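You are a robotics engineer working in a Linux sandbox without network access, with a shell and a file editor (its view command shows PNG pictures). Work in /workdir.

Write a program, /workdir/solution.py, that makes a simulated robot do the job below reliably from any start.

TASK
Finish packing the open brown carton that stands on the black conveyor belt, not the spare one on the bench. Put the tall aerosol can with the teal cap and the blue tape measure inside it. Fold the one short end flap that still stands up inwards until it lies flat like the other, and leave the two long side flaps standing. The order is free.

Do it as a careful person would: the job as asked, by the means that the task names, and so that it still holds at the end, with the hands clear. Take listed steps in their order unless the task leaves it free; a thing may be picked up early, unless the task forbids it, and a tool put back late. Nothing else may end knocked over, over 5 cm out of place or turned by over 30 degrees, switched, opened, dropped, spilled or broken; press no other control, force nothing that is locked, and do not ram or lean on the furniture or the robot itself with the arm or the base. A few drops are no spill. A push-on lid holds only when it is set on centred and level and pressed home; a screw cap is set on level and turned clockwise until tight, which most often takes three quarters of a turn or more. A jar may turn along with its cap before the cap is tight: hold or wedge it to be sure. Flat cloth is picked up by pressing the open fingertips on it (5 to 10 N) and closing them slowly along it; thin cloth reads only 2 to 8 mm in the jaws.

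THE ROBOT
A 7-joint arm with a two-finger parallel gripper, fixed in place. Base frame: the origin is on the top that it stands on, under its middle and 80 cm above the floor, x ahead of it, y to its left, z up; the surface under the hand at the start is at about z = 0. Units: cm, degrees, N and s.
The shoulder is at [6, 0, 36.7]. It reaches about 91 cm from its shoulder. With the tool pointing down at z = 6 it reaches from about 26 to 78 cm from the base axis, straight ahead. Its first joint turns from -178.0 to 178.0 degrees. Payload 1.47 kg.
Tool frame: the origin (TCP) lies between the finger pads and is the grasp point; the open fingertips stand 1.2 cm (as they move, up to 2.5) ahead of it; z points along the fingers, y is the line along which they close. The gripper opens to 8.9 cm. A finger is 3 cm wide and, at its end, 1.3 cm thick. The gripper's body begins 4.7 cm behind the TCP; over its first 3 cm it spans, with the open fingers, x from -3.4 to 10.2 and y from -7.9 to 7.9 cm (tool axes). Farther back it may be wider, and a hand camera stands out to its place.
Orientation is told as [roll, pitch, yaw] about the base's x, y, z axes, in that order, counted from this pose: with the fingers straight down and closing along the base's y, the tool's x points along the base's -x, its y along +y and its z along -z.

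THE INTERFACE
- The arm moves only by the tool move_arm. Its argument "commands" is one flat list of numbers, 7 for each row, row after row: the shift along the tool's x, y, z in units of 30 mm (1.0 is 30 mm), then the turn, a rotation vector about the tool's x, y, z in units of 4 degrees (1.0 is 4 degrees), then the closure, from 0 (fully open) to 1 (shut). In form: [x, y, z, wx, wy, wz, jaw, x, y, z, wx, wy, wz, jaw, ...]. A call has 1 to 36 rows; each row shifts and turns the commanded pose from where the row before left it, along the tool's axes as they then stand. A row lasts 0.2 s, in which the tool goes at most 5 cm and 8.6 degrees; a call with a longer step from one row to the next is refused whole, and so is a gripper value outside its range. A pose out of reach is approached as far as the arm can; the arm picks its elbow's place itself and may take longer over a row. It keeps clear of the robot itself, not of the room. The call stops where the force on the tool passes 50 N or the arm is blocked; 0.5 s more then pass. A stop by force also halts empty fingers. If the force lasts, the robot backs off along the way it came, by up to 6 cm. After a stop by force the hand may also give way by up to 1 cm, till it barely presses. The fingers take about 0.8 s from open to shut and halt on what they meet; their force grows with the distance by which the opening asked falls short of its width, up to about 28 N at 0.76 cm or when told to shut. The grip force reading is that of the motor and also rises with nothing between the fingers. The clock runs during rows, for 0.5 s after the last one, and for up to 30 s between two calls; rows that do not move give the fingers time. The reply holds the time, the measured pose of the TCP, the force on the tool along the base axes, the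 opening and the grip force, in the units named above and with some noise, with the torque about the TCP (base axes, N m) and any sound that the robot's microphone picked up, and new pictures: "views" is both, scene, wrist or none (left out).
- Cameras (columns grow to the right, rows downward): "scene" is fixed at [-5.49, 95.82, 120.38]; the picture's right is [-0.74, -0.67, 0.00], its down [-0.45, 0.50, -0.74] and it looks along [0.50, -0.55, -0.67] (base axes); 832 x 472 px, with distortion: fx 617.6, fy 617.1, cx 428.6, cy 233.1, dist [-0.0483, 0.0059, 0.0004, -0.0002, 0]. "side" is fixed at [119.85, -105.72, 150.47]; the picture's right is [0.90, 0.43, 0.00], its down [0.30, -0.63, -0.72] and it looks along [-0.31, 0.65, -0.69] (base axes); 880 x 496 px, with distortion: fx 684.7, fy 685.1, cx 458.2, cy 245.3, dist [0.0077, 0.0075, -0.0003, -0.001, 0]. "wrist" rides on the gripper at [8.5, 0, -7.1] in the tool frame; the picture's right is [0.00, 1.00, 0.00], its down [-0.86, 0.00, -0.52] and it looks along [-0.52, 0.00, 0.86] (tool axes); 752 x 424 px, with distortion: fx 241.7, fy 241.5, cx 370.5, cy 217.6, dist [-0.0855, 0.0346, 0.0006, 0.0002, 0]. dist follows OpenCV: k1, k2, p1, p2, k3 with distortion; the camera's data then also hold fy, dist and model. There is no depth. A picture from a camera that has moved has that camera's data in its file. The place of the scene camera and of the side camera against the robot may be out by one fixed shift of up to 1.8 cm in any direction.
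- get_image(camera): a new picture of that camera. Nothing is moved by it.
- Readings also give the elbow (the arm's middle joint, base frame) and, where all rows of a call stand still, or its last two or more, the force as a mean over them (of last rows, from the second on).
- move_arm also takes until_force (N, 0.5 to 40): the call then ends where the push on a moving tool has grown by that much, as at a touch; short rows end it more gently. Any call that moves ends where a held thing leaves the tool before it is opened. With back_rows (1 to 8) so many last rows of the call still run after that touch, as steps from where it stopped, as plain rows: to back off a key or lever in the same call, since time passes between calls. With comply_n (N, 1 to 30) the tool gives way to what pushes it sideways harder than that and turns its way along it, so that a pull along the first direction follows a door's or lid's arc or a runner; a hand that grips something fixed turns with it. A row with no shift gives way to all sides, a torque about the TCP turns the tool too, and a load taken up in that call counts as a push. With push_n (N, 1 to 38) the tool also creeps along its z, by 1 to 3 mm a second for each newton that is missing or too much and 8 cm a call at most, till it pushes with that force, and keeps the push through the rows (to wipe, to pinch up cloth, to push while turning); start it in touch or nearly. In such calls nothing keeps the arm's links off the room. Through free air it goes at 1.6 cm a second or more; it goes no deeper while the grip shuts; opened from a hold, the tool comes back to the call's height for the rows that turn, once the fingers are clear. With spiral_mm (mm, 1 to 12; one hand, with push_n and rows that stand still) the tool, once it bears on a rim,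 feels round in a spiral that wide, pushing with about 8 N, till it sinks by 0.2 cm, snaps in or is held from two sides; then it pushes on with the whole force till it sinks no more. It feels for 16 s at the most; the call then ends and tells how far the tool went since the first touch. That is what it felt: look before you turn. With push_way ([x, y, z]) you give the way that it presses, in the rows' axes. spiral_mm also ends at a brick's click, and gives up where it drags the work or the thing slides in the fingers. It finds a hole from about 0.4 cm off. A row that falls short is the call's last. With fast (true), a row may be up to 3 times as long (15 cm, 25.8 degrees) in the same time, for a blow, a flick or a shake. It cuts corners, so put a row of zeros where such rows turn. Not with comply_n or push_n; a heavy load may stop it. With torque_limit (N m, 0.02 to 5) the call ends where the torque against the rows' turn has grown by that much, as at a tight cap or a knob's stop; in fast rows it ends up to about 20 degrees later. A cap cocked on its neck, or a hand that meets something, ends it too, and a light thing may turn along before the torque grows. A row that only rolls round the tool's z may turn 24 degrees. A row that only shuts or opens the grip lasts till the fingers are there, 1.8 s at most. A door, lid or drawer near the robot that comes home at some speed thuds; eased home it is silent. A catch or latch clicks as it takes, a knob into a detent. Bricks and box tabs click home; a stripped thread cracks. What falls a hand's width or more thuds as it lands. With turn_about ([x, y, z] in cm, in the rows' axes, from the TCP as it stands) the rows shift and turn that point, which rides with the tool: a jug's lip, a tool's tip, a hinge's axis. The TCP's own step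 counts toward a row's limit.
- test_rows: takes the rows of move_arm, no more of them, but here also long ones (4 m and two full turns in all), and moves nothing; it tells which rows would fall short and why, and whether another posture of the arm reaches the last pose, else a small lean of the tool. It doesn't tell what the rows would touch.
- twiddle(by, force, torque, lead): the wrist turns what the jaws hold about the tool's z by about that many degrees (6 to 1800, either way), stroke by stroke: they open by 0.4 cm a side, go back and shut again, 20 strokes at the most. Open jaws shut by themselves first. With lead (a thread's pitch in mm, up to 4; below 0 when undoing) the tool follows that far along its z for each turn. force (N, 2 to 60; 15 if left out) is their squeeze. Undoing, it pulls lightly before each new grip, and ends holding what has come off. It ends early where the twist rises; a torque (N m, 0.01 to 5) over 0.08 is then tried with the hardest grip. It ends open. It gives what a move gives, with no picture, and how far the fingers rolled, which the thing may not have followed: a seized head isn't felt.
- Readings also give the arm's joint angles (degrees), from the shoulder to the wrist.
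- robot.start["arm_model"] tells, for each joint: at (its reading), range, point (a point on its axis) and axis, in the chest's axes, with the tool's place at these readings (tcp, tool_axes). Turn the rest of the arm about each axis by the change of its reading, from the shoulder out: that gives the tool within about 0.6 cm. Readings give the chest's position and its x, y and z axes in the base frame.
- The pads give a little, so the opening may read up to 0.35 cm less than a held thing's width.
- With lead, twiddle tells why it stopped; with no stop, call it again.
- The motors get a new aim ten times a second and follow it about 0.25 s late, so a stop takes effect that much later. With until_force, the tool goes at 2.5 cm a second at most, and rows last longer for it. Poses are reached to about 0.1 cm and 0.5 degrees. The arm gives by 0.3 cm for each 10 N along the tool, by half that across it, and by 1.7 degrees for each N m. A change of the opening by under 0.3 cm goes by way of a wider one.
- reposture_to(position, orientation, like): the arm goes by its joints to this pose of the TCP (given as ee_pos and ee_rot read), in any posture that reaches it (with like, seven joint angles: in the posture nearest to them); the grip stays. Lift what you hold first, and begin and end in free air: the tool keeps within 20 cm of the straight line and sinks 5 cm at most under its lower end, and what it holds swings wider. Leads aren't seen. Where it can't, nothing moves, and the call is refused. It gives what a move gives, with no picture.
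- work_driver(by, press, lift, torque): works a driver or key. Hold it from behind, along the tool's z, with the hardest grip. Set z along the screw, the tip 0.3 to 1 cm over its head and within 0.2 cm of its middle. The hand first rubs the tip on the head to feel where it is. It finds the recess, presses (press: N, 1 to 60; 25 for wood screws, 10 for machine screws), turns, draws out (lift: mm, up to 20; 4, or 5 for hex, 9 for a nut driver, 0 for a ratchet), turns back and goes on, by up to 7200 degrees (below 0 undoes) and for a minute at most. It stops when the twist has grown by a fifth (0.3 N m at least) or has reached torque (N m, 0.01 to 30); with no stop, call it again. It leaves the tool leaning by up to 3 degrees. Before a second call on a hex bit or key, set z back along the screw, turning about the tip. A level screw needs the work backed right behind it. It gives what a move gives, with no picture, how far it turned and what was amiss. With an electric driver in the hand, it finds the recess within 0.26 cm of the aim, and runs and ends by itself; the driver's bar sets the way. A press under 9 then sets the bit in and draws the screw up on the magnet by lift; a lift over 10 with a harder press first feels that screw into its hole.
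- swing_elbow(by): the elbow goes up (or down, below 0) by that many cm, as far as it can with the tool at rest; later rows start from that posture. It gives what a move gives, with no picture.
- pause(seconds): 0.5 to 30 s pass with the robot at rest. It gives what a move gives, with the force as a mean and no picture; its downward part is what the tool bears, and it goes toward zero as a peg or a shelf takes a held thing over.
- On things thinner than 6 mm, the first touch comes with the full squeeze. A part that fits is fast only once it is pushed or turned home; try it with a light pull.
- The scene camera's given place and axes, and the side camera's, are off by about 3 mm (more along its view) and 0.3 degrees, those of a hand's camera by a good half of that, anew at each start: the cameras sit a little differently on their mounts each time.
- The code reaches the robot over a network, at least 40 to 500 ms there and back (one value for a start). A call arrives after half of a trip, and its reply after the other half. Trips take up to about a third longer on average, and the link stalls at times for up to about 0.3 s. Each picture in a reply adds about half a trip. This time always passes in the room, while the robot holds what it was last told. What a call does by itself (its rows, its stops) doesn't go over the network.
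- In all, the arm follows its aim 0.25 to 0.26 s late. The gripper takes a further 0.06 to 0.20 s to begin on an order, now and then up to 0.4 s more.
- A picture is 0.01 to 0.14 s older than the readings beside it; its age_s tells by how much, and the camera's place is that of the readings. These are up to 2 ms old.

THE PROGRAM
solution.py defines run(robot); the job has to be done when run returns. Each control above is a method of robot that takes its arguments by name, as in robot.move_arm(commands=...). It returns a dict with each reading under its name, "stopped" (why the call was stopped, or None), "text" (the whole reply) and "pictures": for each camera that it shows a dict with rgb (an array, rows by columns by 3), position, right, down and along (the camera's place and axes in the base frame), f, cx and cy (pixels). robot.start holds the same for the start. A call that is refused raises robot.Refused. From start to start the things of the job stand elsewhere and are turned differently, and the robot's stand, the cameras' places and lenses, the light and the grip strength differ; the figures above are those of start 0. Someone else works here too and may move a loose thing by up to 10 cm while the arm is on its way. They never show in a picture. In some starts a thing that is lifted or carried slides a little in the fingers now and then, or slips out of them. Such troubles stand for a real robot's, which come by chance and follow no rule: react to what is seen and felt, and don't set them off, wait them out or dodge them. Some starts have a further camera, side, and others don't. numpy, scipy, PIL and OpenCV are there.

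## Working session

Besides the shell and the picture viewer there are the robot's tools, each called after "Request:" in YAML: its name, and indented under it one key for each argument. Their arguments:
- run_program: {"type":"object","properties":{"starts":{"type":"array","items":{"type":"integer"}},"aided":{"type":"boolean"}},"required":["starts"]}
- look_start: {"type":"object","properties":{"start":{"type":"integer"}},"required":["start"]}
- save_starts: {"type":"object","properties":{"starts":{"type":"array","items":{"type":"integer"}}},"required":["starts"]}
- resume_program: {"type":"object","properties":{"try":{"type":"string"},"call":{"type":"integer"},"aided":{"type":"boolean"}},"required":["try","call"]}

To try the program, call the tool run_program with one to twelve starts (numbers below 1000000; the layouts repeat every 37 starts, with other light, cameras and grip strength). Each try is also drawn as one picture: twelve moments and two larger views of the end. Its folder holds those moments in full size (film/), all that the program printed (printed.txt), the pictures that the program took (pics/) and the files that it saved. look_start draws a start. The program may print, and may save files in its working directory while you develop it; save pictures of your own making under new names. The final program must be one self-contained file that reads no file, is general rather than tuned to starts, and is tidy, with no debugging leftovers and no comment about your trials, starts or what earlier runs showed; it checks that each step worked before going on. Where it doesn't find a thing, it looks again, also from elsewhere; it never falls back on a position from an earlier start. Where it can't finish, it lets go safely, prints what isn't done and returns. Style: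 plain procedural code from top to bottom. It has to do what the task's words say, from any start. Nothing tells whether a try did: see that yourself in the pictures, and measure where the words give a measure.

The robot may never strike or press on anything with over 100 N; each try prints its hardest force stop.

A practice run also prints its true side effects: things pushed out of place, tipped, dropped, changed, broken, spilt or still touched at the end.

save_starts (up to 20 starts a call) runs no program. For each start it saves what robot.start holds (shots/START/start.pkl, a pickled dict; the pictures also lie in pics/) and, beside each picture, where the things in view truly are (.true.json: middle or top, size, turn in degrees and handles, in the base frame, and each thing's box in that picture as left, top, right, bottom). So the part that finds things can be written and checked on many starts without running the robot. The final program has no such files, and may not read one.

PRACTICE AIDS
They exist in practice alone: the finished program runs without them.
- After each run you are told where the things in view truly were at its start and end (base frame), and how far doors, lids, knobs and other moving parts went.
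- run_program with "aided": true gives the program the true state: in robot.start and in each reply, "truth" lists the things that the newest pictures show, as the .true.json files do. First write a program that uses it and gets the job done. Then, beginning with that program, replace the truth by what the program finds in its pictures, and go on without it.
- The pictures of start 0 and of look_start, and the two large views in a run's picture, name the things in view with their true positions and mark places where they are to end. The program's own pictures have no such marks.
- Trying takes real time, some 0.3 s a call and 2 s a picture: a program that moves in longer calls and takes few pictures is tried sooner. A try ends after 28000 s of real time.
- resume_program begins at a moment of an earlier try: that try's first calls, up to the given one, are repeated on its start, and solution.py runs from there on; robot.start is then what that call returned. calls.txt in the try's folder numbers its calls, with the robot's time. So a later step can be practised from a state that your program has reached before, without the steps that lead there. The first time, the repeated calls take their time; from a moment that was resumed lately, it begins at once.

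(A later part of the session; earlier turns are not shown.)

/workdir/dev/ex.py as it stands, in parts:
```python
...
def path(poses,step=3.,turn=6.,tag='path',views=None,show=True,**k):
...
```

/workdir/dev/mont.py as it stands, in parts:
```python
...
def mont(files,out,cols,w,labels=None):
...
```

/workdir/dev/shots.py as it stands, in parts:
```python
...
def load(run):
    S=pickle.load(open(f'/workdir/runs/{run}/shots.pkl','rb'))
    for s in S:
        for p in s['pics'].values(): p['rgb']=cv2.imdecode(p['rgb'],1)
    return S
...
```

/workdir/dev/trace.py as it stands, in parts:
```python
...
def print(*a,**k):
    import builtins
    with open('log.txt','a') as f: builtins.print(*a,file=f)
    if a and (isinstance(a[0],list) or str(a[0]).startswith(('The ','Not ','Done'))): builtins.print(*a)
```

```bash
cd /workdir; cat src/p2_move.py src/p4_work.py src/p5_run.py
```

```text
# ---------------------------------------------------------------- moving the arm

def note(cell, reply, aim=None):
    """Keep a reply's readings. Tells whether the tool got to its aim, still holding what it held."""
    rotation = Rotation.from_euler("xyz", reply["ee_rot"], degrees=True).as_matrix() @ DOWNWARD
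    cell["pose"] = np.array(reply["ee_pos"], float), rotation
    cell["joints"] = np.array(reply["joint angles"], float)
    cell["width"] = reply["width"]
    arrived = aim is not None and not reply["stopped"] and norm(cell["pose"][0] - aim[0]) < 0.7
    cell["aim"] = aim if arrived else cell["pose"]
    if cell["held"] and cell["width"] < 2:
        print(f"The {cell['held'][0]} slipped out of the fingers.")
        cell["held"] = None
        return False
    return arrived


def move(cell, path, step=3.0, **options):
    """Take the tool through these poses in straight lines. Tells whether it got to the last one."""
    poses = [cell["aim"]]
    for position, rotation in path:
        start, axes = poses[-1]
        twist = Rotation.from_matrix(axes.T @ rotation).as_rotvec()
        count = 1 + int(max(norm(position - start), np.degrees(norm(twist)) / 2) / step)
        poses += [(start + (position - start) * part, axes @ Rotation.from_rotvec(twist * part).as_matrix())
                  for part in np.arange(1, count + 1) / count]
    for first in range(0, len(poses) - 1, 36):
        part, rows = poses[first:first + 37], []
        for before, after in zip(part, part[1:]):
            shift, twist = compose(invert(before), after)
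            rows += [*(shift / 3), *(Rotation.from_matrix(twist).as_rotvec(degrees=True) / 4), cell["jaw"]]
        if not note(cell, cell["robot"].move_arm(commands=[float(x) for x in rows], **options), part[-1]):
            return False
    return True


def set_opening(cell, opening):
    cell["jaw"] = float(np.clip(1 - opening / FULL_OPENING, 0, 1))
    note(cell, cell["robot"].move_arm(commands=[0, 0, 0, 0, 0, 0, cell["jaw"]] * 3), cell["aim"])


def route(cell, goal):
    """Postures on a clear way to a goal posture: straight in the joints, or bowed round what is in the way."""
    start, boxes = cell["joints"], obstacles(cell)
    body = body_spheres(min(cell["width"], FULL_OPENING), cell["held"])
    part = np.linspace(0, 1, 21)[:, None]
    ends = clearance(np.array([start, goal]), body, boxes) - 0.3
    wanted = np.minimum(4.5, np.minimum(ends[0] + 15 * part, ends[1] + 15 * (1 - part)))[:, 0]

    def way(bows):
        return start + (goal - start) * part + np.sin(np.pi * part) * bows[:, None]

    def lack(bows):
        postures = way(bows)
        overrun = np.maximum(JOINT_MIN - 12 - postures, postures - JOINT_MAX - 12).clip(0).max((1, 2))
        return (wanted - clearance(postures, body, boxes)).max(1).clip(0) + 0.1 * overrun

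    bow = np.zeros(7)
    if lack(bow[None])[0] > 0:
        span = np.array([40, 60, 30, 60, 40, 50, 40])
        bow, _ = search(lambda bows: 50 * lack(bows) + norm(bows, axis=1), -span, span, 3, 8, 80)
    return way(bow[None])[0] if lack(bow[None])[0] < 1.5 else None


def travel(cell, goal):
    """Go to a posture through free air, in hops short enough for the arm to keep to the way."""
    way = route(cell, goal)
    if way is None:
        return False
    swing = np.abs(np.diff(way, axis=0) * [1, 1, 1, 1, 0.7, 0.7, 0.3]).max(1).sum()
    for k in np.linspace(0, len(way) - 1, min(int(swing / 25), 9) + 2)[1:].round().astype(int):
        position, rotation = tool_pose(way[k])
        angles = Rotation.from_matrix(rotation @ DOWNWARD).as_euler("xyz", degrees=True)
        try:
            reply = cell["robot"].reposture_to(position=position.tolist(), orientation=angles.tolist(),
                                               like=way[k].tolist())
        except cell["robot"].Refused:
            return False
        if not note(cell, reply, (position, rotation)):
            return False
    return np.abs(cell["joints"] - goal).max() < 12


def aim_camera(cell, target, eye):
    """Point the hand's camera at a target from as near to `eye` as the arm gets."""
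    boxes, body = obstacles(cell), body_spheres(FULL_OPENING, cell["held"])
    sight = target - eye
    slant, distance = np.degrees(np.arctan2(norm(sight[:2]), -sight[2])), norm(sight)

    def path_of(spin, swing, tilt, away, offset):
        facing = tip_over(slant + tilt, heading(sight) + swing) @ hand(bearing(eye) + spin)
        rotation = facing @ turn(1, offset)
        return target - facing[..., 2] * away[..., None] - apply(rotation, CAMERA_IN_HAND), rotation

    def rate(postures, *choices):
        position, rotation = path_of(*choices)
        astray = norm(position + apply(rotation, CAMERA_IN_HAND) - eye, axis=1)
        effort = (np.abs(postures[:, 0] - cell["joints"]) * [1, 1, 1, 1, 1, 1, 0.5]).sum(1)
        return 0.3 * astray + 0.006 * effort, 4.5 - clearance(postures, body, boxes)[:, 0]

    for _ in range(3):
        way = plan(path_of, rate, [-180, -90, -30, 0.7 * distance, 12], [180, 90, 45, 1.7 * distance, 36], rounds=8)
        if way and travel(cell, way["postures"][0]):
            return True
    return False


# ---------------------------------------------------------------- picking and placing

def stands_on_end(name, axes):
    return name == "can" and abs(axes[2, 2]) > 0.7


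def held_width(held):
    return 2 * extent(held[0], held[1][1], [0, 1, 0])


def plan_grasp(cell, name):
    """A way down onto a thing that stands or lies there. The hand leans only where it has to."""
    middle, axes = frame = cell["things"][name]
    sides = heading(axes[:, max(k for k in range(3) if abs(axes[2, k]) < 0.7)])
    boxes, rise = obstacles(cell, but=name), np.linspace(0, 1, 5)
    body = body_spheres(FULL_OPENING)
    load = spheres([(0, *to_world(frame, [a, b]), radius) for a, b, radius in thing_capsules(name)])
    tall = extent(name, axes, UP)
    lowest = 0.2 if name == "can" else max(tall - 1.8, 2.6 - tall)

    def grip(spin, lean):
        yaw = bearing(middle) + spin
        if not stands_on_end(name, axes):
            yaw = sides + 90 * np.round((yaw - sides) / 90)
        rotation = hand(yaw, lean, yaw)
        under_palm = (extent(name, axes, rotation[..., 2]) - 4.1) / -rotation[..., 2, 2]
        return middle + vec(0, 0, np.maximum(under_palm, lowest)), rotation

    def shifts(drift):
        return apply(turn(2, bearing(middle)), vec(-drift * rise ** 3, 0, 16 * rise))

    def path_of(spin, lean, drift):
        position, rotation = grip(spin, lean)
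        return position + shifts(drift), rotation

    def rate(postures, spin, lean, drift):
        width = 2 * extent(name, axes, grip(spin, lean)[1][..., 1])
        lifted = load[:, 1:4] + shifts(drift[:, None])[:, 2:, None]
        gap = np.minimum(clearance(postures, body, boxes).min(1), distance_to_boxes(lifted, boxes).min((1, 2)))
        cost = 0.06 * np.abs(lean) + 0.03 * drift + 0.6 * width + 0.002 * np.abs(spin) - 0.6 * np.minimum(gap, 3)
        return cost, np.maximum(-1 - gap, width - 7.5)

    return plan(path_of, rate, [-180, -50, 0], [180, 50, 10])


def plan_setting(cell, held, frame, area, height, cost_of_spot):
    """A way down from a height that sets a held thing within an area (two corners) of a frame, as low as the arm gets."""
    name, in_hand = held
    boxes, body = obstacles(cell, but=name), body_spheres(min(held_width(held) + 1.5, FULL_OPENING), held)
    resting = cell["things"][name][1]
    camera_side = heading((resting @ in_hand[1].T)[:, 0])
    rise = np.linspace(0, 1, 8) ** 1.3

    def path_of(x, y, fall, spin, lean, toward, entry):
        spot = to_world(frame, vec(x, y, fall))
        azimuth = bearing(spot)
        axes = turn(2, azimuth + spin - camera_side) @ resting
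        axes = tip_over(entry * rise ** 2, azimuth) @ tip_over(lean, azimuth + toward) @ axes
        middle = spot + vec(0, 0, extent(name, axes, UP) + rise * (height - fall))
        return compose((middle, axes), invert(in_hand))

    def rate(postures, x, y, fall, spin, lean, toward, entry):
        gap = clearance(postures, body, boxes).min(1)
        return fall + cost_of_spot(x, y) + 0.04 * np.abs(lean) + 0.01 * entry - 1.5 * np.minimum(gap, 1.8), 0.9 - gap

    most = 5 if stands_on_end(name, resting) else 25
    return plan(path_of, rate, [*area[0], 0, -165, -most, -90, 0], [*area[1], 0.7 * height, 165, most, 90, height],
                broods=12, rounds=18)


def plan_packing(cell, held):
    """The tape measure goes to one side of the opening, to leave room for the can."""
    floor = compose(cell["carton"]["frame"], ((-5.7, 0, CARTON_FLOOR), np.eye(3)))
    aside = 0.3 if held[0] == "tape measure" else 0.0
    return plan_setting(cell, held, floor, [(-9.5, -9.5), (9.5, 9.5)], 40.5,
                        lambda x, y: -aside * np.minimum(np.hypot(x, y), 6))


def plan_parking(cell, held):
    """A place on the free strip of the bench where a thing can be gripped anew from straight above."""
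    bench = compose(cell["station"], ((0, FREE_STRIP_Y, BENCH_Z), np.eye(3)))
    return plan_setting(cell, held, bench, [(-25, -2), (55, 2)], 16,
                        lambda x, y: 0.2 * np.abs(reach(to_world(bench, vec(x, y, 0))) - 63))


def pick(cell, name):
    """Take a thing up, after a last look from right above it. Tells whether it is in the hand."""
    set_opening(cell, FULL_OPENING)
    for _ in range(4):
        expected, grasp = cell["things"][name], plan_grasp(cell, name)
        if grasp is None or not travel(cell, grasp["postures"][-1]) or not check_thing(cell, name):
            return False
        seen = cell["things"][name]
        twist = Rotation.from_matrix(seen[1] @ expected[1].T).magnitude()
        if norm(seen[0] - expected[0]) < 1.2 and twist < 0.2:
            break
    else:
        return False
    path = [compose(seen, compose(invert(expected), pose)) for pose in grasp["path"]]
    held = name, compose(invert(path[0]), seen)
    if move(cell, path[::-1], until_force=6):
        set_opening(cell, 0)
        if abs(cell["width"] - held_width(held)) < 0.8:
            cell["held"] = held
        else:
            set_opening(cell, FULL_OPENING)
    move(cell, [pose for pose in path if pose[0][2] > cell["pose"][0][2]], step=2)
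    return cell["held"] is not None


def set_down(cell, way):
    """From the top of a planned way: lower the held thing till it bears, let go and come back up."""
    name, in_hand = held = cell["held"]
    path = way["path"]
    bottom, axes = path[0]
    above = [pose for pose in path[::-1] if pose[0][2] > bottom[2] + 3] + [(bottom + 2.5 * UP, axes)]
    if move(cell, above, until_force=6):
        move(cell, [(bottom - 1.2 * UP * (way["choices"][2] < 1.2), axes)], step=0.25, until_force=2)
    landed = cell["held"] is not None and cell["pose"][0][2] < bottom[2] + 4
    if landed:
        cell["things"][name] = compose(cell["pose"], in_hand)
        cell["held"] = None
        set_opening(cell, held_width(held) + 1.5)
    move(cell, [pose for pose in path if pose[0][2] > cell["pose"][0][2] + 1], step=2)
    return landed


def put_in(cell):
    """Carry the held thing over the carton, see that the carton is still there, and set it down inside."""
    for _ in range(4):
        way, expected = plan_packing(cell, cell["held"]), cell["carton"]["frame"]
        if way and travel(cell, way["postures"][-1]) and check_carton(cell):
            seen = cell["carton"]["frame"]
            if displacement(expected, seen) < 0.7 and set_down(cell, way):
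                return True
        if not cell["held"]:
            break
    return False


def park(cell):
    """Set the held thing down on the bench."""
    way = plan_parking(cell, cell["held"])
    return way is not None and travel(cell, way["postures"][-1]) and set_down(cell, way)


def pack(cell, name):
    """Get one thing into the carton; where it is missed or lost on the way, look for it and start anew."""
    for _ in range(8):
        if cell["held"] and not park(cell):
            continue
        if not find_thing(cell, name):
            continue
        if is_inside(cell, name):
            return True
        if pick(cell, name):
            leaning = cell["pose"][1][2, 2] > -np.cos(np.radians(10))
            if leaning and reach(cell["things"][name][0]) > 68:
                park(cell)
            else:
                put_in(cell)
    return False


# ---------------------------------------------------------------- sliding the carton and folding its flap

def displacement(frame, other):
    """How far the carton's corners are apart between two of its frames, at the most."""
    corners = CORNERS * [18, 12, 0]
    return norm(to_world(frame, corners) - to_world(other, corners), axis=1).max()


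def plan_sliding(cell, flap, goal=None):
    """A way to pinch a standing flap and slide the carton to a goal frame; with no goal, well within reach."""
    carton, station = cell["carton"], cell["station"]
    origin, axes = carton["frame"]
    hinge, fixtures = flap_frame(carton, flap), fixture_boxes(cell)
    own = carton_boxes(dict(carton, frame=BASE))
    body, part = body_spheres(3.5), np.array([0, 0, 0.2, 0.4, 0.6, 0.8, 1, 1])
    outline = np.array([(x, y, 3) for x in np.linspace(-18, 18, 7) for y in (-12, 0, 12)])
    room = min(distance_to_boxes(to_world(carton["frame"], outline), fixtures).min() - 0.3, 2.5)

    def frames(x, y, spin):
        return origin + vec(x * part, y * part, 0), turn(2, spin * part) @ axes

    def path_of(along, bite, side, lean, x, y, spin):
        rotation = hand(np.where(side < 0, -90, 90), lean, 90)
        position = vec(0, along, FLAP_WIDTH - bite) - 8 * rotation[..., 2] * np.array([1, 0, 0, 0, 0, 0, 0, 1])[:, None]
        return compose(frames(x, y, spin), compose(invert(carton["frame"]), compose(hinge, (position, rotation))))

    def rate(postures, along, bite, side, lean, x, y, spin):
        places, turns = frames(x[:, None], y[:, None], spin[:, None])
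        centres = sphere_centres(postures, body)
        riding = (centres - places[..., None, :]) @ turns
        gap = np.minimum(distance_to_boxes(centres, fixtures) - 2, distance_to_boxes(riding, own)) - body[:, 4]
        swept = distance_to_boxes(places[..., None, :] + outline @ turns.swapaxes(-1, -2), fixtures).min((1, 2))
        arm_of_grip = to_world(hinge, vec(0, along, 0)) - origin
        lever = np.abs(np.cross(arm_of_grip, vec(x, y, 0))[:, 2]) / (np.hypot(x, y) + 0.1)
        cost, shortfall = 0.1 * lever + 0.02 * np.abs(lean) - 0.5 * bite, 0.7 - gap.min((1, 2))
        if goal is None:
            on_belt = np.abs(to_local(station, places[:, -1]) - BELT[0])[:, :2] - BELT[1][:2] + 7
            cost += 0.6 * (reach(places[:, -1] - 3 * turns[:, -1, :, 0]) - 49).clip(0)
            cost += 0.03 * np.hypot(x, y) + 0.06 * np.abs(spin)
            shortfall = np.maximum(shortfall, np.maximum(room - swept, on_belt.max(1)))
        return cost, shortfall

    length = FLAPS[flap][2] - 2
    low, high = [-60, -60, -25], [60, 60, 25]
    if goal is not None:
        low = high = [*(goal[0] - origin)[:2], wrap(heading(goal[1][:, 0]) - heading(axes[:, 0]))]
    way = plan(path_of, rate, [-length, 1.2, -1, -65, *low], [length, 3.2, 1, 65, *high], broods=12, rounds=20)
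    if way:
        way["goal"] = tuple(part[-1] for part in frames(*way["choices"][4:]))
    return way


def best_sliding(cell, goal=None, flaps=(0, 1, END_FLAP)):
    ways = [plan_sliding(cell, flap, goal) for flap in flaps if abs(cell["carton"]["tilts"][flap]) < 25]
    return min(filter(None, ways), key=lambda way: way["cost"], default=None)


def slide_carton(cell, goal=None):
    """Slide the carton by one of its flaps, then see where it has got to."""
    way, expected = best_sliding(cell, goal), cell["carton"]["frame"]
    set_opening(cell, 4.5)
    if way is None or not travel(cell, way["postures"][0]) or not check_carton(cell):
        return False
    if displacement(expected, cell["carton"]["frame"]) > 1.2:
        return False
    path = way["path"]
    if move(cell, path[:2], until_force=5):
        set_opening(cell, 0)
        if 0.15 < cell["width"] < 1:
            grip = compose(invert(cell["aim"]), cell["carton"]["frame"])
            move(cell, path[2:-1], step=0.6, until_force=15)
            cell["carton"]["frame"] = compose(cell["aim"], grip)
        set_opening(cell, 3.5)
    position, rotation = cell["aim"]
    move(cell, [(position - 8 * rotation[:, 2], rotation)], step=1.5)
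    return find_carton(cell)


def plan_fold(cell):
    """A way for the shut fingertips to come down behind the end flap and lay it over, round its hinge."""
    carton = cell["carton"]
    hinge = compose(carton["frame"], (FLAPS[END_FLAP][0], np.eye(3)))
    boxes, body = obstacles(cell, flaps=(0, 1, 3)), body_spheres(0)
    standing = carton_boxes(carton, [END_FLAP])[-1:]
    first = carton["tilts"][END_FLAP] - 26
    angles = np.radians(np.r_[first, np.linspace(first, 90, 8), 90])
    lift = np.r_[8, np.zeros(8), 17]

    def path_of(along, radius, spin, lean, toward, back):
        azimuth = bearing(hinge[0])
        rotation = hand(azimuth + spin, lean, azimuth + toward)
        tip = to_world(hinge, vec(radius * np.sin(angles), along, radius * np.cos(angles) + lift))
        tip = tip - back[..., None] * lift[:, None] * (turn(2, azimuth) @ [1, 0, 0])
        under = 0.25 + 1.5 * np.abs(rotation[..., 2, 0]) + 1.3 * np.abs(rotation[..., 2, 1])
        return tip - 2.4 * rotation[..., 2] + vec(0, 0, under * np.sin(angles).clip(0)), rotation

    def rate(postures, along, radius, spin, lean, toward, back):
        gap = np.minimum(clearance(postures, body, boxes).min(1), clearance(postures[:, :2], body, standing).min(1) + 0.5)
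        return 0.04 * np.abs(lean) + 0.05 * np.abs(along) + 0.3 * np.abs(radius - 8.5) - np.minimum(gap, 3), 1 - gap

    return plan(path_of, rate, [-8, 7, -165, -50, -90, 0], [8, 9.8, 165, 50, 90, 0.6])


def fold(cell):
    """Lay the end flap flat and press it a little farther, as card springs back."""
    way, expected = plan_fold(cell), cell["carton"]["frame"]
    set_opening(cell, 0)
    if way is None or not travel(cell, way["postures"][0]) or not check_carton(cell):
        return False
    if displacement(expected, cell["carton"]["frame"]) > 1.5:
        return False
    path = way["path"]
    flat, axes = path[-2]
    if move(cell, path[:-2], until_force=8):
        move(cell, [(flat, axes), (flat - 0.8 * UP, axes)], step=0.2, until_force=2.5)
        move(cell, [(cell["aim"][0] + UP, axes)], step=0.15)
        cell["carton"]["tilts"][END_FLAP] = 90
    move(cell, [(cell["aim"][0] + 3 * UP, axes), path[-1]], step=2)
    set_opening(cell, FULL_OPENING)
    return find_carton(cell)


def can_pack_here(cell):
    """Whether both things can be set right down on the carton's floor where it stands."""
    trial = dict(cell, things={})
    for name, half in HALF.items():
        trial["things"][name] = BASE
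        held = name, compose(invert((vec(0, 0, max(half[2] - 4.1, 1.5)), DOWNWARD)), BASE)
        way = plan_packing(trial, held)
        if way is None or way["choices"][2] > 1:
            return False
        trial["things"][name] = compose(way["path"][0], held[1])
    return True


# ---------------------------------------------------------------- the job

def is_folded(cell):
    return cell["carton"]["tilts"][END_FLAP] > 80


def fold_flap(cell):
    for _ in range(4):
        if is_folded(cell):
            break
        fold(cell)


def run(robot):
    cell = {"robot": robot, "jaw": 0.0, "held": None, "station": None, "carton": None, "things": {}}
    note(cell, robot.start)
    survey(cell)
    home = cell["carton"]["frame"]
    for _ in range(3):
        if can_pack_here(cell):
            break
        slide_carton(cell)
    packed = [pack(cell, name) for name in HALF]
    if displacement(home, cell["carton"]["frame"]) < 2 or best_sliding(cell, home, flaps=(0, 1)):
        fold_flap(cell)
    for _ in range(4):
        if displacement(home, cell["carton"]["frame"]) < 2:
            break
        slide_carton(cell, home)
    fold_flap(cell)
    print(packed, is_folded(cell), displacement(home, cell["carton"]["frame"]))
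```

```bash
cd /workdir; cat solution.py; for f in lib aided trace shots cam mont truth; do echo "#### $f"; cat dev/$f.py; done
```

```text
exec(open('/workdir/dev/lib.py').read())
exec(compile(open('/workdir/dev/aided.py').read(),'aided.py','exec'))
exec(compile(open('/workdir/dev/trace.py').read(),'trace.py','exec'))
#### lib
import sys; sys.path.insert(0,'/workdir/dev')
import glob
for _f in sorted(glob.glob('/workdir/src/p*.py')): exec(compile(open(_f).read(),_f,'exec'))
import truth as TR, time, pickle, json
np.set_printoptions(precision=1,suppress=True,linewidth=200)
def true_station(s,T=None):
    l=s%37
    if l==20: return np.array([45,55,.6]),turn(2,0)
    if l in(0,2,18,20,23,30): return np.array([45,45,.6]),turn(2,0)
    if l in(10,11): return np.array([63.64,7.07,.6]),turn(2,-45)
    if l==34: return np.zeros(3),turn(2,90)
    if l in(3,15,32): return turn(2,45)@[-5.1,0,0],turn(2,45)
    return np.zeros(3),turn(2,45)
def true_carton(T):
    c,y=TR.carton(T); g=lambda k:T.get(k+' flap of the open carton',{}).get('now',0)
    return dict(frame=(c-[0,0,25.2],turn(2,y)),tilts=np.array([g('back'),g('front'),g('trailing'),90.]))
def true_things(T):
    c=T['contact cleaner can']; t=T['tape measure']
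    return {'can':(np.array(c['centre'])+[0,0,.7],np.eye(3)),'tape measure':(np.array(t['centre'],float),turn(2,t['yaw']))}
def true_cell(s):
    st,T=TR.load(s)
    th=true_things(T)
    return dict(station=true_station(s),carton=true_carton(T),things=th,held=None,joints=np.array(st['joint angles']),width=8.9,resting={k:v[1] for k,v in th.items()})
#### aided
# perception from the truth, taking the pictures that the real perception would take
import os
SHOTS=[]
def tr(cell,tag):
    r=cell['robot']; T=cell.setdefault('T',{}); new={}
    pics={}
    for c in ('wrist','scene','side'):
        if c not in cell['robot'].start['pictures']: continue
        x=r.get_image(camera=c); pics[c]=x['pictures'][c]
        new.update({t['name']:t for t in x['truth']}) if isinstance(x.get('truth'),list) else None
    T.update(new)
    SHOTS.append(dict(tag=tag,pics=pics,T=dict(T),new=list(new),joints=cell['joints'],width=cell['width'],held=cell['held']))
    return T
def tcarton(cell,T):
    c=true_carton(T); old=cell['carton']
    if 'open carton' in T:
        pass
    cell['carton']=c
    print('   carton',to_local(cell['station'],c['frame'][0]),'%.1f'%heading(c['frame'][1][:,0]),c['tilts'],'moved %.1f'%displacement(old['frame'],c['frame']) if old else '')
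def tthing(cell,T,name):
    t=T['contact cleaner can' if name=='can' else name]
    if name=='can':
        if t['tilt']<30: f=(np.array(t['centre'])+[0,0,.7],np.eye(3))
        else:
            l=np.array(T['lid'].get('centre') or T['lid']['top'])-t['centre']; f=(np.array(t['centre'])+.7*l/norm(l),turn(2,heading(l))@turn(1,90))
    else:
        f=(np.array(t['centre'],float),turn(2,t['yaw'])@(turn(0,90) if t['tilt']>45 and t['foot_top_z'][1]-t['foot_top_z'][0]<4.5 else np.eye(3)))
    old=cell['things'].get(name); cell['things'][name]=f
    print('   ',name,t['centre'],t['yaw'],t['tilt'],'moved %.1f'%norm(old[0]-f[0]) if old else '')
def survey(cell):
    s=int(os.getcwd().split('start')[-1].split('_')[0])
    for a in (-45,45):
        aim_camera(cell,SHOULDER*[1,1,0]+turn(2,a)@[65,0,0],SHOULDER*[1,1,0]+turn(2,a*.8)@[38,0,70]); T=tr(cell,'scan')
    cell['station']=true_station(s); tcarton(cell,T); find_carton(cell)
    for n in HALF: tthing(cell,T,n)
def find_carton(cell):
    m=cell['carton']['frame'][0]+25*UP; a=bearing(m)
    for side in(-1,1):
        aim_camera(cell,m,m+turn(2,a)@[-18,side*20,45]); T=tr(cell,'carton')
    tcarton(cell,T); return True
def check_carton(cell):
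    T=tr(cell,'check carton'); tcarton(cell,T)
    if cell['held']:
        n=cell['held'][0]; t=T['contact cleaner can' if n=='can' else n]; print('    in hand',to_local(cell['pose'],t['centre']),t['tilt'],'expected',cell['held'][1][0],cell['width'])
    return True
def is_inside(cell,name):
    p=to_local(cell['carton']['frame'],cell['things'][name][0]); return abs(p[0])<17.5 and abs(p[1])<11.5 and p[2]<20
def find_thing(cell,name):
    set_opening(cell,FULL_OPENING)
    m=cell['things'][name][0]
    if is_inside(cell,name): m=to_world(cell['carton']['frame'],(-5.7,0,1)); aim_camera(cell,m,m+[0,0,56])
    else: aim_camera(cell,m,m+turn(2,bearing(m))@[-16,0,36])
    tthing(cell,tr(cell,'find '+name),name); return True
def check_thing(cell,name):
    tthing(cell,tr(cell,'check '+name),name); return True
#### trace
# prints what the main steps do
def _wrap(name):
    f=globals()[name]
    def g(*a,**k):
        t=time.time(); r=f(*a,**k); cell=a[0]
        s=r if not isinstance(r,dict) else ('cost %.1f'%r['cost'],r['choices'])
        if name not in('move','travel','aim_camera','route') or r is None or (r is False and name!='move'):
            print(name,[x for x in a[1:] if isinstance(x,(str,int))],'->',s,'%.1fs'%(time.time()-t),flush=True)
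        return r
    globals()[name]=g
for _n in 'route move travel aim_camera plan_grasp plan_packing plan_parking pick set_down put_in park pack plan_sliding slide_carton plan_fold fold can_pack_here'.split(): _wrap(_n)
LAST=[0]
_note=note
def note(cell,reply,aim=None):
    r=_note(cell,reply,aim); tx=reply['text']; LAST[0]=cell['joints']
    if reply['stopped'] or (aim is not None and not r) or 'heard' in tx or norm(reply['wrist_force'])>7:
        print('   ! t',reply['clock'],(reply['stopped'] or '')[:45],'at',reply['ee_pos'],'aim',aim and aim[0],'F',reply['wrist_force'],'w',reply['width'],[l for l in tx.split('\n') if 'heard' in l])
    return r
_run=run
def run(robot):
    class R:
        def __getattr__(s,n):
            f=getattr(robot,n)
            if n!='reposture_to': return f
            def g(**k):
                try:
                    r=f(**k); d=np.array(r['joint angles'])-k['like']
                    if np.abs(d).max()>5: print('   ! posture off',d,'like',np.array(k['like']),'from',LAST[0])
                    return r
                except robot.Refused as e: print('   ! refused',e,'from',LAST[0],'to',np.array(k['like'])); raise
            return g
    try: _run(R())
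    finally:
        if 'SHOTS' in globals():
            for s in SHOTS:
                for p in s['pics'].values(): p['rgb']=cv2.imencode('.png',p['rgb'])[1]
            pickle.dump(SHOTS,open('shots.pkl','wb'))

_print=print
def print(*a,**k):
    import builtins
    with open('log.txt','a') as f: builtins.print(*a,file=f)
    if a and (isinstance(a[0],list) or str(a[0]).startswith(('The ','Not ','Done'))): builtins.print(*a)
#### shots
from lib import *
import cam as CAM
from mont import mont
def load(run):
    S=pickle.load(open(f'/workdir/runs/{run}/shots.pkl','rb'))
    for s in S:
        for p in s['pics'].values(): p['rgb']=cv2.imdecode(p['rgb'],1)
    return S
def startof(run): return int(run.split('start')[-1])
def ortho(p,st,xs,ys,z,k=8):
    X,Y=np.meshgrid(np.arange(*xs,1/k),np.arange(ys[1],ys[0],-1/k)); P=to_world(st,vec(X,Y,z)).reshape(-1,3)
    uv=CAM.proj(p,P).astype(np.float32); d=(P-p['position']); bad=(d@p['along'])<0.3*norm(d,axis=1); uv[bad]=-9
    uv=uv.reshape(X.shape+(2,)); return cv2.remap(p['rgb'],uv[...,0],uv[...,1],cv2.INTER_CUBIC)[...,::-1].copy()
def grid(im,xs,ys,k=8,step=10):
    for x in range(int(np.ceil(xs[0]/step))*step,xs[1],step):
        u=int((x-xs[0])*k); cv2.line(im,(u,0),(u,im.shape[0]),(0,255,0),1); cv2.putText(im,str(x),(u+2,im.shape[0]-4),0,.4,(0,0,255),1)
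    for y in range(int(np.ceil(ys[0]/step))*step,ys[1],step):
        v=int((ys[1]-y)*k); cv2.line(im,(0,v),(im.shape[1],v),(0,255,0),1); cv2.putText(im,str(y),(2,v-2),0,.4,(0,0,255),1)
    return im
#### cam
import numpy as np,cv2
def proj(c,P):
    P=np.atleast_2d(np.asarray(P,float))-np.asarray(c['position'])
    z=P@np.asarray(c['along']); x=P@np.asarray(c['right'])/z; y=P@np.asarray(c['down'])/z
    k1,k2,p1,p2,k3=c['dist']; r=x*x+y*y; g=1+k1*r+k2*r*r+k3*r**3
    return np.c_[c['f']*(x*g+2*p1*x*y+p2*(r+2*x*x))+c['cx'],c['fy']*(y*g+p1*(r+2*y*y)+2*p2*x*y)+c['cy']]
def ray(c,uv):
    K=np.array([[c['f'],0,c['cx']],[0,c['fy'],c['cy']],[0,0,1]])
    n=cv2.undistortPointsIter(np.asarray(uv,float).reshape(-1,1,2),K,np.asarray(c['dist'],float),None,None,(3,50,1e-8)).reshape(-1,2)
    d=n[:,:1]*np.asarray(c['right'])+n[:,1:]*np.asarray(c['down'])+np.asarray(c['along'])
    return d/np.linalg.norm(d,axis=1)[:,None]
def onz(c,uv,z):
    d=ray(c,uv); p=np.asarray(c['position']); return p+d*((z-p[2])/d[:,2])[:,None]
#### mont
import sys,cv2,numpy as np
def mont(files,out,cols,w,labels=None):
    ims=[]
    for i,f in enumerate(files):
        im=cv2.imread(f) if isinstance(f,str) else f
        h=int(w*im.shape[0]/im.shape[1]); im=cv2.resize(im,(w,h),interpolation=cv2.INTER_AREA if w<im.shape[1] else cv2.INTER_CUBIC)
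        cv2.putText(im,str(labels[i]) if labels else (f if isinstance(f,str) else str(i)),(4,16),0,0.5,(0,0,255),1)
        ims.append(im)
    H=max(i.shape[0] for i in ims)
    ims=[np.pad(i,((0,H-i.shape[0]),(0,0),(0,0))) for i in ims]
    while len(ims)%cols: ims.append(ims[0]*0)
    cv2.imwrite(out,np.vstack([np.hstack(ims[i:i+cols]) for i in range(0,len(ims),cols)]))
if __name__=='__main__':
    mont(sys.argv[4:],sys.argv[1],int(sys.argv[2]),int(sys.argv[3]))
#### truth
import json,glob,pickle,os,sys,numpy as np
def starts(): return sorted(int(x) for x in os.listdir('/workdir/shots') if os.path.exists(f'/workdir/shots/{x}/start.pkl'))
def load(s):
    st=pickle.load(open(f'/workdir/shots/{s}/start.pkl','rb'))
    T={}
    for f in glob.glob(f'/workdir/shots/{s}/pics/*.true.json'):
        for t in json.load(open(f))['things']:
            T[t['name']]=t
    return st,T
def carton(T):
    f=T['trailing flap of the open carton']
    ax=np.array(f['axis']); ax/=np.linalg.norm(ax)
    u=np.array([ax[1],-ax[0],0])
    c=np.array(f['pivot'])+17.8*u
    return c,np.degrees(np.arctan2(u[1],u[0]))
if __name__=='__main__':
  for s in starts():
    st,T=load(s)
    c,y=carton(T)
    can=T['contact cleaner can']['centre']; tp=T['tape measure']
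    pv=T['trailing flap of the open carton']['pivot']
    print(f"{s:3d} ncam{len(st['pictures'])} carton {c.round(1)} yaw {y:5.0f} r {np.hypot(*c[:2]):.0f} pivr {np.hypot(*pv[:2]):.0f}| can {can} r {np.hypot(*can[:2]):.0f} | tape {tp['centre']} {tp['yaw']} t{tp['tilt']} r {np.hypot(*tp['centre'][:2]):.0f} |", [k[:22] for k in T if 'flap' not in k and k not in('contact cleaner can','tape measure','open carton','arm tip roller','lid')], st['chest position'][2])
```

View /workdir/start0/pics/000_scene.png

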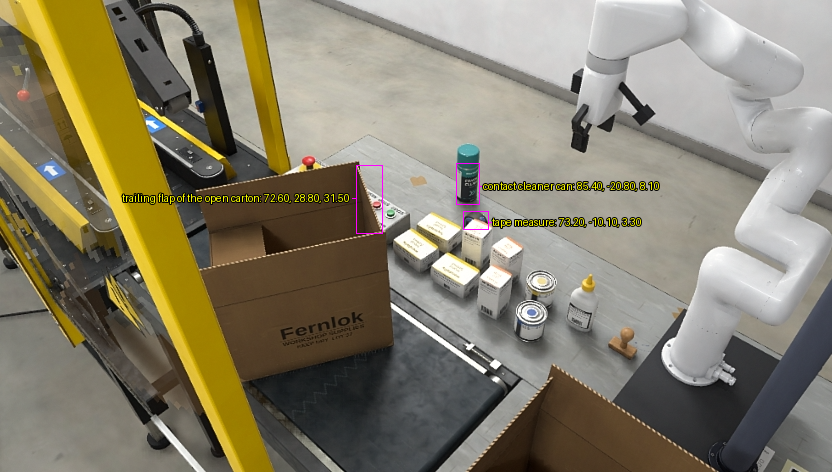

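```bash
cd /workdir; mkdir -p m; python dev/truth.py | cut -c1-150; cat > dev/v1.py <<'E'
import sys; sys.path.insert(0,'/workdir/dev')
from shots import *
ims=[];lab=[]
for r in ['009_start0','010_start1','010_start10','010_start34','010_start20','010_start33']:
    S=load(r)
    for s in S[:2]:
        ims.append(s['pics']['wrist']['rgb'][...,::-1].copy()); lab.append(r+' '+s['tag'])
mont(ims,'m/a1.png',3,620,lab)
S=load('010_start1'); print([ (s['tag']) for s in S])
for k,t in S[3]['T'].items(): print(k,t)
E
python dev/v1.py
```

```text
  0 ncam3 carton [81.6 43.8 25.8] yaw    59 r 93 pivr 78| can [85.4, -20.8, 8.1] r 88 | tape [73.2, -10.1, 3.3] 178.0 t1 r 74 | [] 36.69
  1 ncam3 carton [34.  30.  25.2] yaw    13 r 45 pivr 31| can [48.6, -45.8, 7.5] r 67 | tape [40.1, -52.8, 2.7] -99.0 t1 r 66 | [] 36.7
  2 ncam3 carton [73.2 41.5 25.8] yaw   146 r 84 pivr 94| can [78.3, -20.4, 8.1] r 81 | tape [41.5, -10.7, 3.3] 154.0 t1 r 43 | [] 36.69
  3 ncam3 carton [38.4 30.1 25.2] yaw    22 r 49 pivr 32| can [65.4, -20.9, 7.5] r 69 | tape [46.9, -41.2, 2.7] -60.0 t1 r 62 | [] 36.71
  4 ncam3 carton [38.3 38.8 25.2] yaw  -123 r 55 pivr 72| can [72.4, -20.1, 7.5] r 75 | tape [35.7, -50.0, 2.7] 161.0 t1 r 61 | ['folding arm'] 36.71
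  5 ncam3 carton [36.2 35.9 25.2] yaw    78 r 51 pivr 37| can [60.0, -23.1, 7.5] r 64 | tape [50.1, -38.0, 2.7] 170.0 t1 r 63 | [] 36.7
  6 ncam3 carton [34.3 30.4 25.2] yaw   171 r 46 pivr 59| can [59.9, -24.8, 7.5] r 65 | tape [45.5, -42.6, 2.7] -59.0 t1 r 62 | [] 36.71
  7 ncam3 carton [36.7 40.1 25.2] yaw    80 r 54 pivr 41| can [53.6, -31.4, 7.5] r 62 | tape [37.5, -42.3, 2.7] 94.0 t1 r 57 | [] 36.7
  8 ncam3 carton [38.1 35.  25.2] yaw   175 r 52 pivr 65| can [75.0, -12.7, 7.5] r 76 | tape [45.5, -40.2, 2.7] -105.0 t1 r 61 | [] 36.71
  9 ncam3 carton [27.7 30.1 25.2] yaw   -90 r 41 pivr 55| can [61.3, -28.9, 7.5] r 68 | tape [35.2, -51.1, 2.7] -7.0 t1 r 62 | [] 36.71
 10 ncam3 carton [ 83.5 -22.5  25.8] yaw   -31 r 86 pivr 70| can [39.2, -62.2, 8.1] r 74 | tape [32.6, -43.6, 3.3] 6.0 t1 r 54 | [] 36.7
 11 ncam3 carton [88.7 -8.3 25.8] yaw    18 r 89 pivr 73| can [53.8, -69.3, 8.1] r 88 | tape [34.2, -43.1, 3.3] 54.0 t1 r 55 | [] 36.69
 12 ncam3 carton [38.9 44.8 25.2] yaw  -119 r 59 pivr 77| can [50.6, -44.1, 7.5] r 67 | tape [37.9, -54.0, 2.7] 40.0 t1 r 66 | [] 36.7
 13 ncam3 carton [30.1 42.9 25.2] yaw  -131 r 52 pivr 70| can [59.4, -34.0, 7.5] r 68 | tape [47.6, -42.4, 2.7] 79.0 t1 r 64 | ['main switch'] 36.7
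 14 ncam3 carton [40.8 37.9 25.2] yaw   -41 r 56 pivr 57| can [57.1, -33.3, 7.5] r 66 | tape [45.4, -43.9, 2.7] -150.0 t1 r 63 | [] 36.71
 15 ncam3 carton [28.2 25.9 25.2] yaw   -52 r 38 pivr 44| can [64.6, -28.2, 7.5] r 70 | tape [29.8, -52.5, 2.7] -129.0 t1 r 60 | ['folding arm'] 36.69
 16 ncam3 carton [46.1 40.6 25.2] yaw    68 r 61 pivr 46| can [68.9, -16.6, 7.5] r 71 | tape [33.6, -44.3, 2.7] -2.0 t1 r 56 | [] 36.7
 17 ncam3 carton [38.8 34.8 25.2] yaw   179 r 52 pivr 66| can [65.5, -24.3, 7.5] r 70 | tape [47.7, -47.1, 2.7] -34.0 t0 r 67 | [] 36.7
 18 ncam3 carton [73.8 41.7 25.8] yaw   -18 r 85 pivr 74| can [79.6, -11.5, 8.1] r 80 | tape [57.2, -10.2, 3.3] -85.0 t1 r 58 | [] 36.71
 19 ncam3 carton [43.3 44.4 25.2] yaw     1 r 62 pivr 51| can [47.9, -31.5, 7.5] r 57 | tape [30.9, -52.2, 2.7] -46.0 t1 r 61 | [] 36.71
 20 ncam3 carton [70.3 57.6 25.8] yaw    45 r 91 pivr 73| can [88.9, -11.7, 8.1] r 90 | tape [53.4, -9.6, 3.3] -137.0 t1 r 54 | [] 36.7
 22 ncam3 carton [30.7 38.4 25.2] yaw    33 r 49 pivr 33| can [58.3, -34.2, 7.5] r 68 | tape [43.2, -44.0, 2.7] -154.0 t1 r 62 | [] 36.71
 23 ncam3 carton [75.7 44.9 25.8] yaw   -38 r 88 pivr 83| can [81.1, -20.2, 8.1] r 84 | tape [61.1, -14.6, 3.3] -51.0 t1 r 63 | [] 36.69
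 24 ncam3 carton [29.4 39.8 25.2] yaw    39 r 49 pivr 33| can [68.8, -20.2, 7.5] r 72 | tape [51.9, -41.6, 2.7] -151.0 t1 r 67 | [] 36.68
 25 ncam3 carton [42.5 47.  25.2] yaw   -60 r 63 pivr 71| can [62.9, -28.4, 7.5] r 69 | tape [34.8, -50.4, 2.7] -114.0 t1 r 61 | [] 36.71
 26 ncam3 carton [37.1 43.4 25.2] yaw    45 r 57 pivr 39| can [71.4, -16.1, 7.5] r 73 | tape [34.4, -55.2, 2.7] -87.0 t1 r 65 | [] 36.68
 27 ncam3 carton [33.8 39.7 25.2] yaw   -45 r 52 pivr 57| can [69.1, -23.0, 7.5] r 73 | tape [39.7, -42.3, 2.7] -162.0 t1 r 58 | [] 36.69
 28 ncam3 carton [39.4 40.8 25.2] yaw  -129 r 57 pivr 74| can [70.1, -24.2, 7.5] r 74 | tape [55.5, -38.2, 2.7] -70.0 t1 r 67 | [] 36.7
 29 ncam3 carton [34.2 29.6 25.2] yaw    54 r 45 pivr 28| can [64.1, -24.9, 7.5] r 69 | tape [47.8, -31.2, 2.7] 150.0 t1 r 57 | [] 36.68
 30 ncam3 carton [86.9 38.2 25.8] yaw   -16 r 95 pivr 82| can [85.5, -16.3, 8.1] r 87 | tape [54.4, -13.7, 3.3] -164.0 t1 r 56 | [] 36.72
 31 ncam3 carton [32.2 37.5 25.2] yaw   -51 r 49 pivr 55| can [61.0, -25.5, 7.5] r 66 | tape [40.0, -53.3, 2.7] -62.0 t1 r 67 | [] 36.72
 32 ncam3 carton [30.4 27.9 25.2] yaw   -27 r 41 pivr 39| can [63.8, -16.6, 7.5] r 66 | tape [49.0, -37.3, 2.7] -128.0 t1 r 62 | ['main switch'] 36.7
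 33 ncam3 carton [44.4 39.  25.2] yaw  -135 r 59 pivr 77| can [66.8, -19.9, 7.5] r 70 | tape [41.5, -50.9, 2.7] 68.0 t1 r 66 | [] 36.69
 34 ncam3 carton [ 0.5 51.9 25.2] yaw   179 r 52 pivr 55| can [57.8, 20.8, 7.5] r 61 | tape [64.3, 11.2, 2.7] 10.0 t1 r 65 | [] 36.71
 35 ncam3 carton [40.  38.5 25.2] yaw    45 r 55 pivr 38| can [73.1, -15.0, 7.5] r 75 | tape [44.7, -42.3, 2.7] -126.0 t1 r 62 | [] 36.69
 36 ncam3 carton [32.6 25.7 25.2] yaw  -113 r 41 pivr 58| can [67.8, -21.7, 7.5] r 71 | tape [34.4, -49.2, 2.7] 2.0 t1 r 60 | [] 36.71
 37 ncam3 carton [81.6 43.8 25.8] yaw    59 r 93 pivr 78| can [85.4, -20.8, 8.1] r 88 | tape [73.2, -10.1, 3.3] 178.0 t1 r 74 | [] 36.69
 38 ncam3 carton [34.  30.  25.2] yaw    13 r 45 pivr 31| can [48.6, -45.8, 7.5] r 67 | tape [40.1, -52.8, 2.7] -99.0 t1 r 66 | ['light bulb box'] 36.
 39 ncam3 carton [73.2 41.5 25.8] yaw   146 r 84 pivr 94| can [78.3, -20.4, 8.1] r 81 | tape [41.5, -10.7, 3.3] 154.0 t1 r 43 | [] 36.68
['scan', 'scan', 'carton', 'carton', 'find tape measure', 'check tape measure', 'find tape measure', 'check tape measure', 'find tape measure', 'check tape measure', 'check carton', 'find tape measure', 'find can', 'check can', 'check carton', 'find can', 'check carton', 'carton', 'carton']
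contact cleaner can {'name': 'contact cleaner can', 'centre': [48.6, -45.8, 7.5], 'size': [6.6, 6.6, 16.2], 'yaw': -129.0, 'tilt': 0, 'foot_top_z': [-0.6, 15.6]}
open carton {'name': 'open carton', 'top': [34.1, 30.0, 0.8], 'size': [33.6, 21.6], 'yaw': 13.0}
tape measure {'name': 'tape measure', 'centre': [40.1, -52.8, 2.7], 'size': [7.2, 3.2, 6.7], 'yaw': -99.0, 'tilt': 1, 'foot_top_z': [-0.6, 6.1]}
trailing flap of the open carton {'name': 'trailing flap of the open carton', 'centre': [17.0, 26.0, 30.9], 'handles': [[17.3, 26.1, 35.5]], 'moves': 'turns', 'axis': [-0.23, 0.97, 0.0], 'pivot': [16.7, 25.9, 25.2], 'now': 3.0, 'shut_open': [90.0, 0.0]}
arm tip roller {'name': 'arm tip roller', 'centre': [50.3, 50.3, 49.5], 'moves': 'turns', 'axis': [0.71, -0.71, 0.0], 'pivot': [50.3, 50.3, 49.5], 'now': -0.0, 'shut_open': [0.0, 360.0]}
front flap of the open carton {'name': 'front flap of the open carton', 'centre': [36.8, 18.3, 31.4], 'handles': [[36.8, 18.1, 35.9]], 'moves': 'turns', 'axis': [-0.97, -0.23, 0.0], 'pivot': [36.8, 18.5, 25.6], 'now': -2.0, 'shut_open': [90.0, 0.0]}
back flap of the open carton {'name': 'back flap of the open carton', 'centre': [31.3, 41.8, 31.4], 'handles': [[31.3, 42.0, 35.9]], 'moves': 'turns', 'axis': [0.97, 0.23, 0.0], 'pivot': [31.4, 41.5, 25.6], 'now': -3.0, 'shut_open': [90.0, 0.0]}
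leading flap of the open carton {'name': 'leading flap of the open carton', 'centre': [45.8, 32.7, 25.2], 'handles': [[41.4, 31.7, 25.2]], 'moves': 'turns', 'axis': [0.23, -0.97, 0.0], 'pivot': [51.4, 34.0, 25.2], 'now': 89.9, 'shut_open': [90.0, 0.0]}
folding arm {'name': 'folding arm', 'centre': [62.7, 62.7, 58.6], 'moves': 'turns', 'axis': [0.71, -0.71, 0.0], 'pivot': [72.6, 72.5, 60.9], 'now': -0.0, 'shut_open': [0.0, 70.0]}
```

View /workdir/m/a1.png

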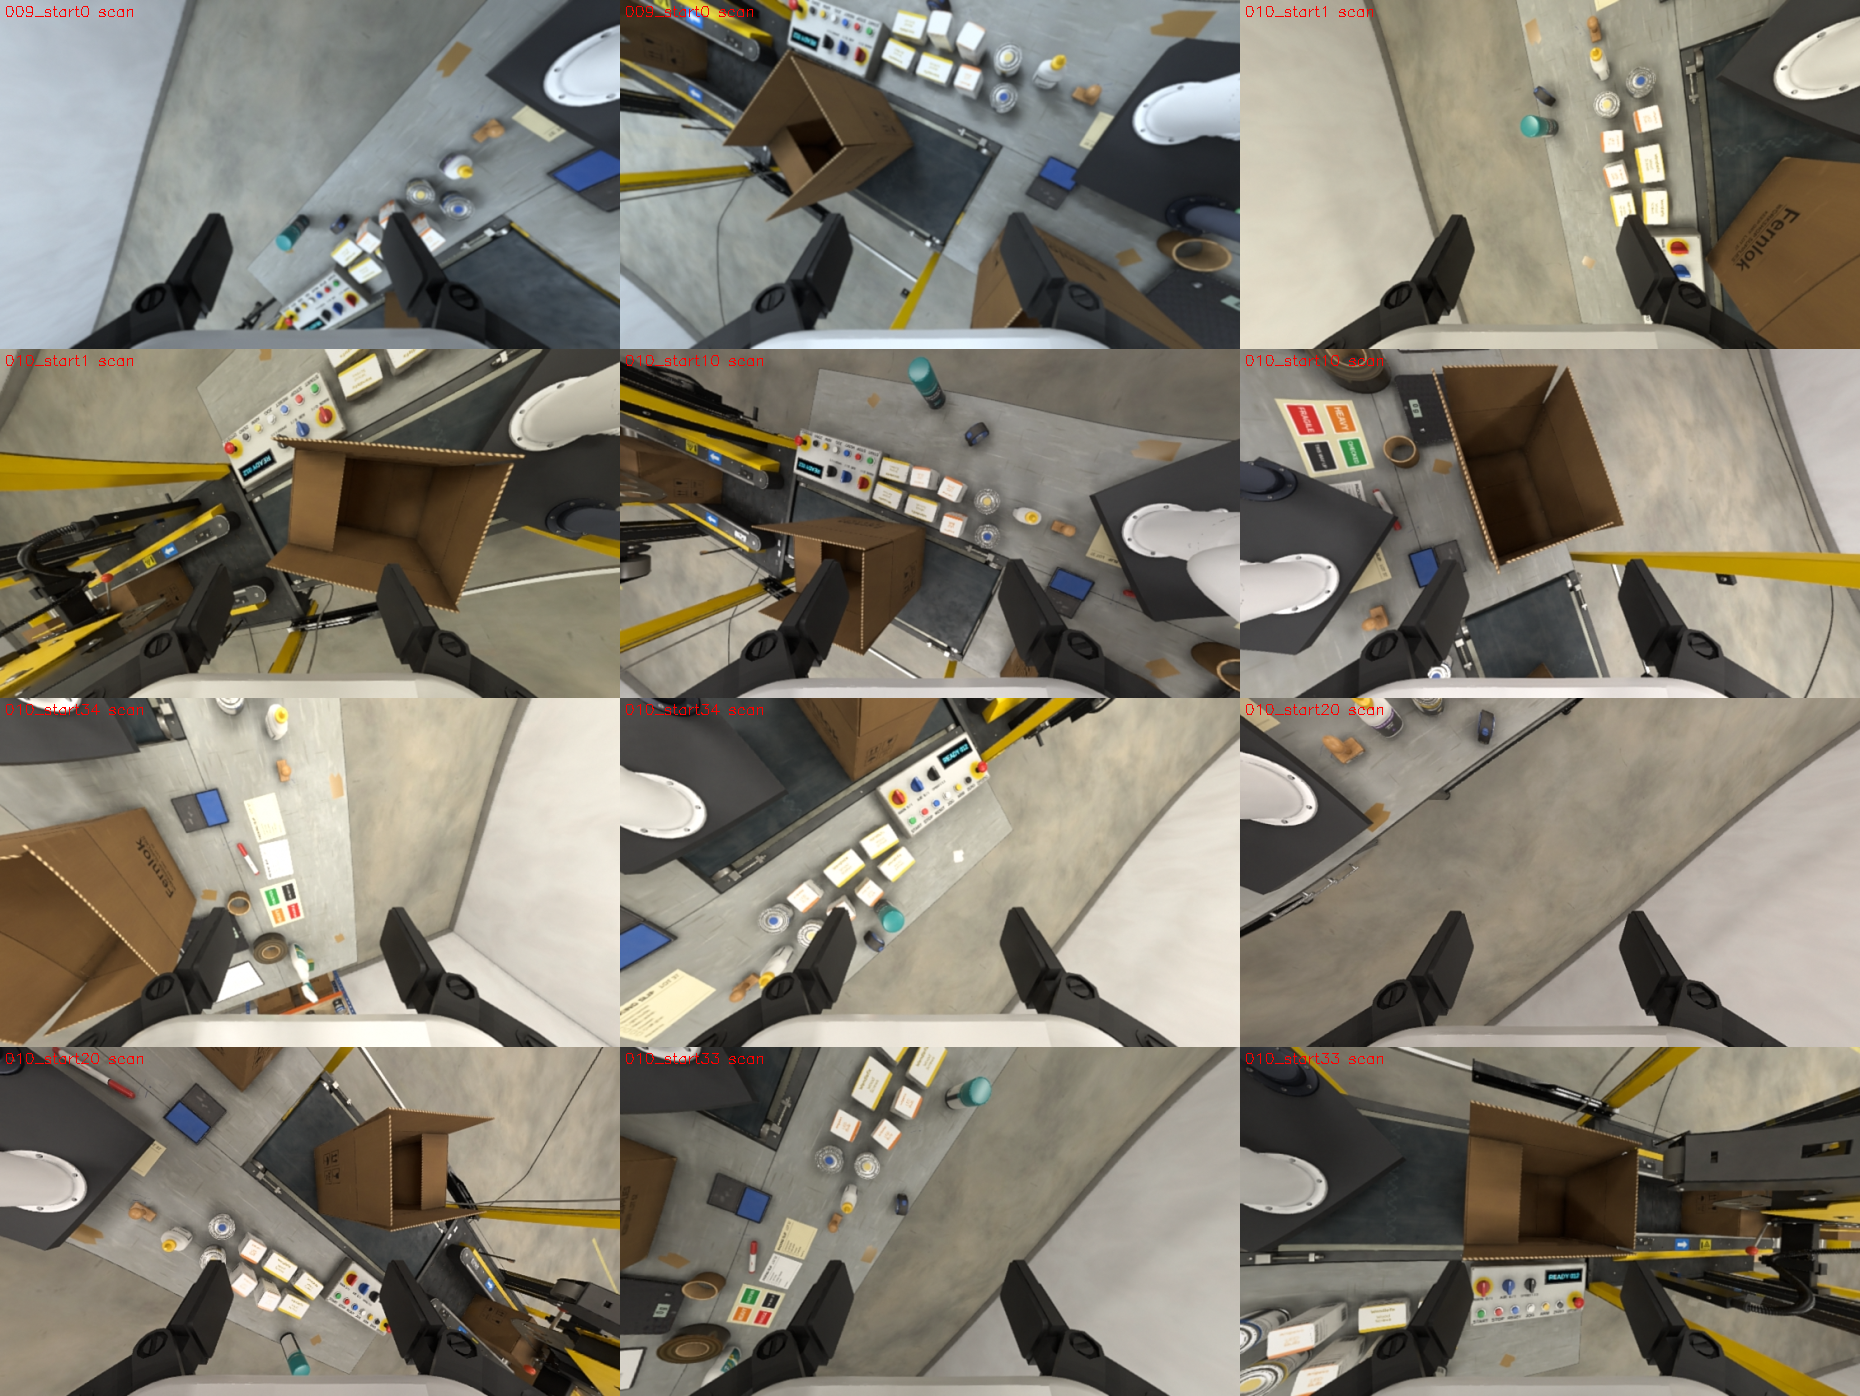

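```bash
cd /workdir; cat > dev/v1.py <<'E'
import sys; sys.path.insert(0,'/workdir/dev')
from shots import *
ims=[];lab=[]
for r in ['009_start0','010_start33']:
    S=load(r)
    for s in S[2:]:
        ims.append(s['pics']['wrist']['rgb'][...,::-1].copy()); lab.append(r+' '+s['tag'])
print(len(ims))
mont(ims[:30],'m/a2.png',4,490,lab)
E
python dev/v1.py
```

```text
31
```

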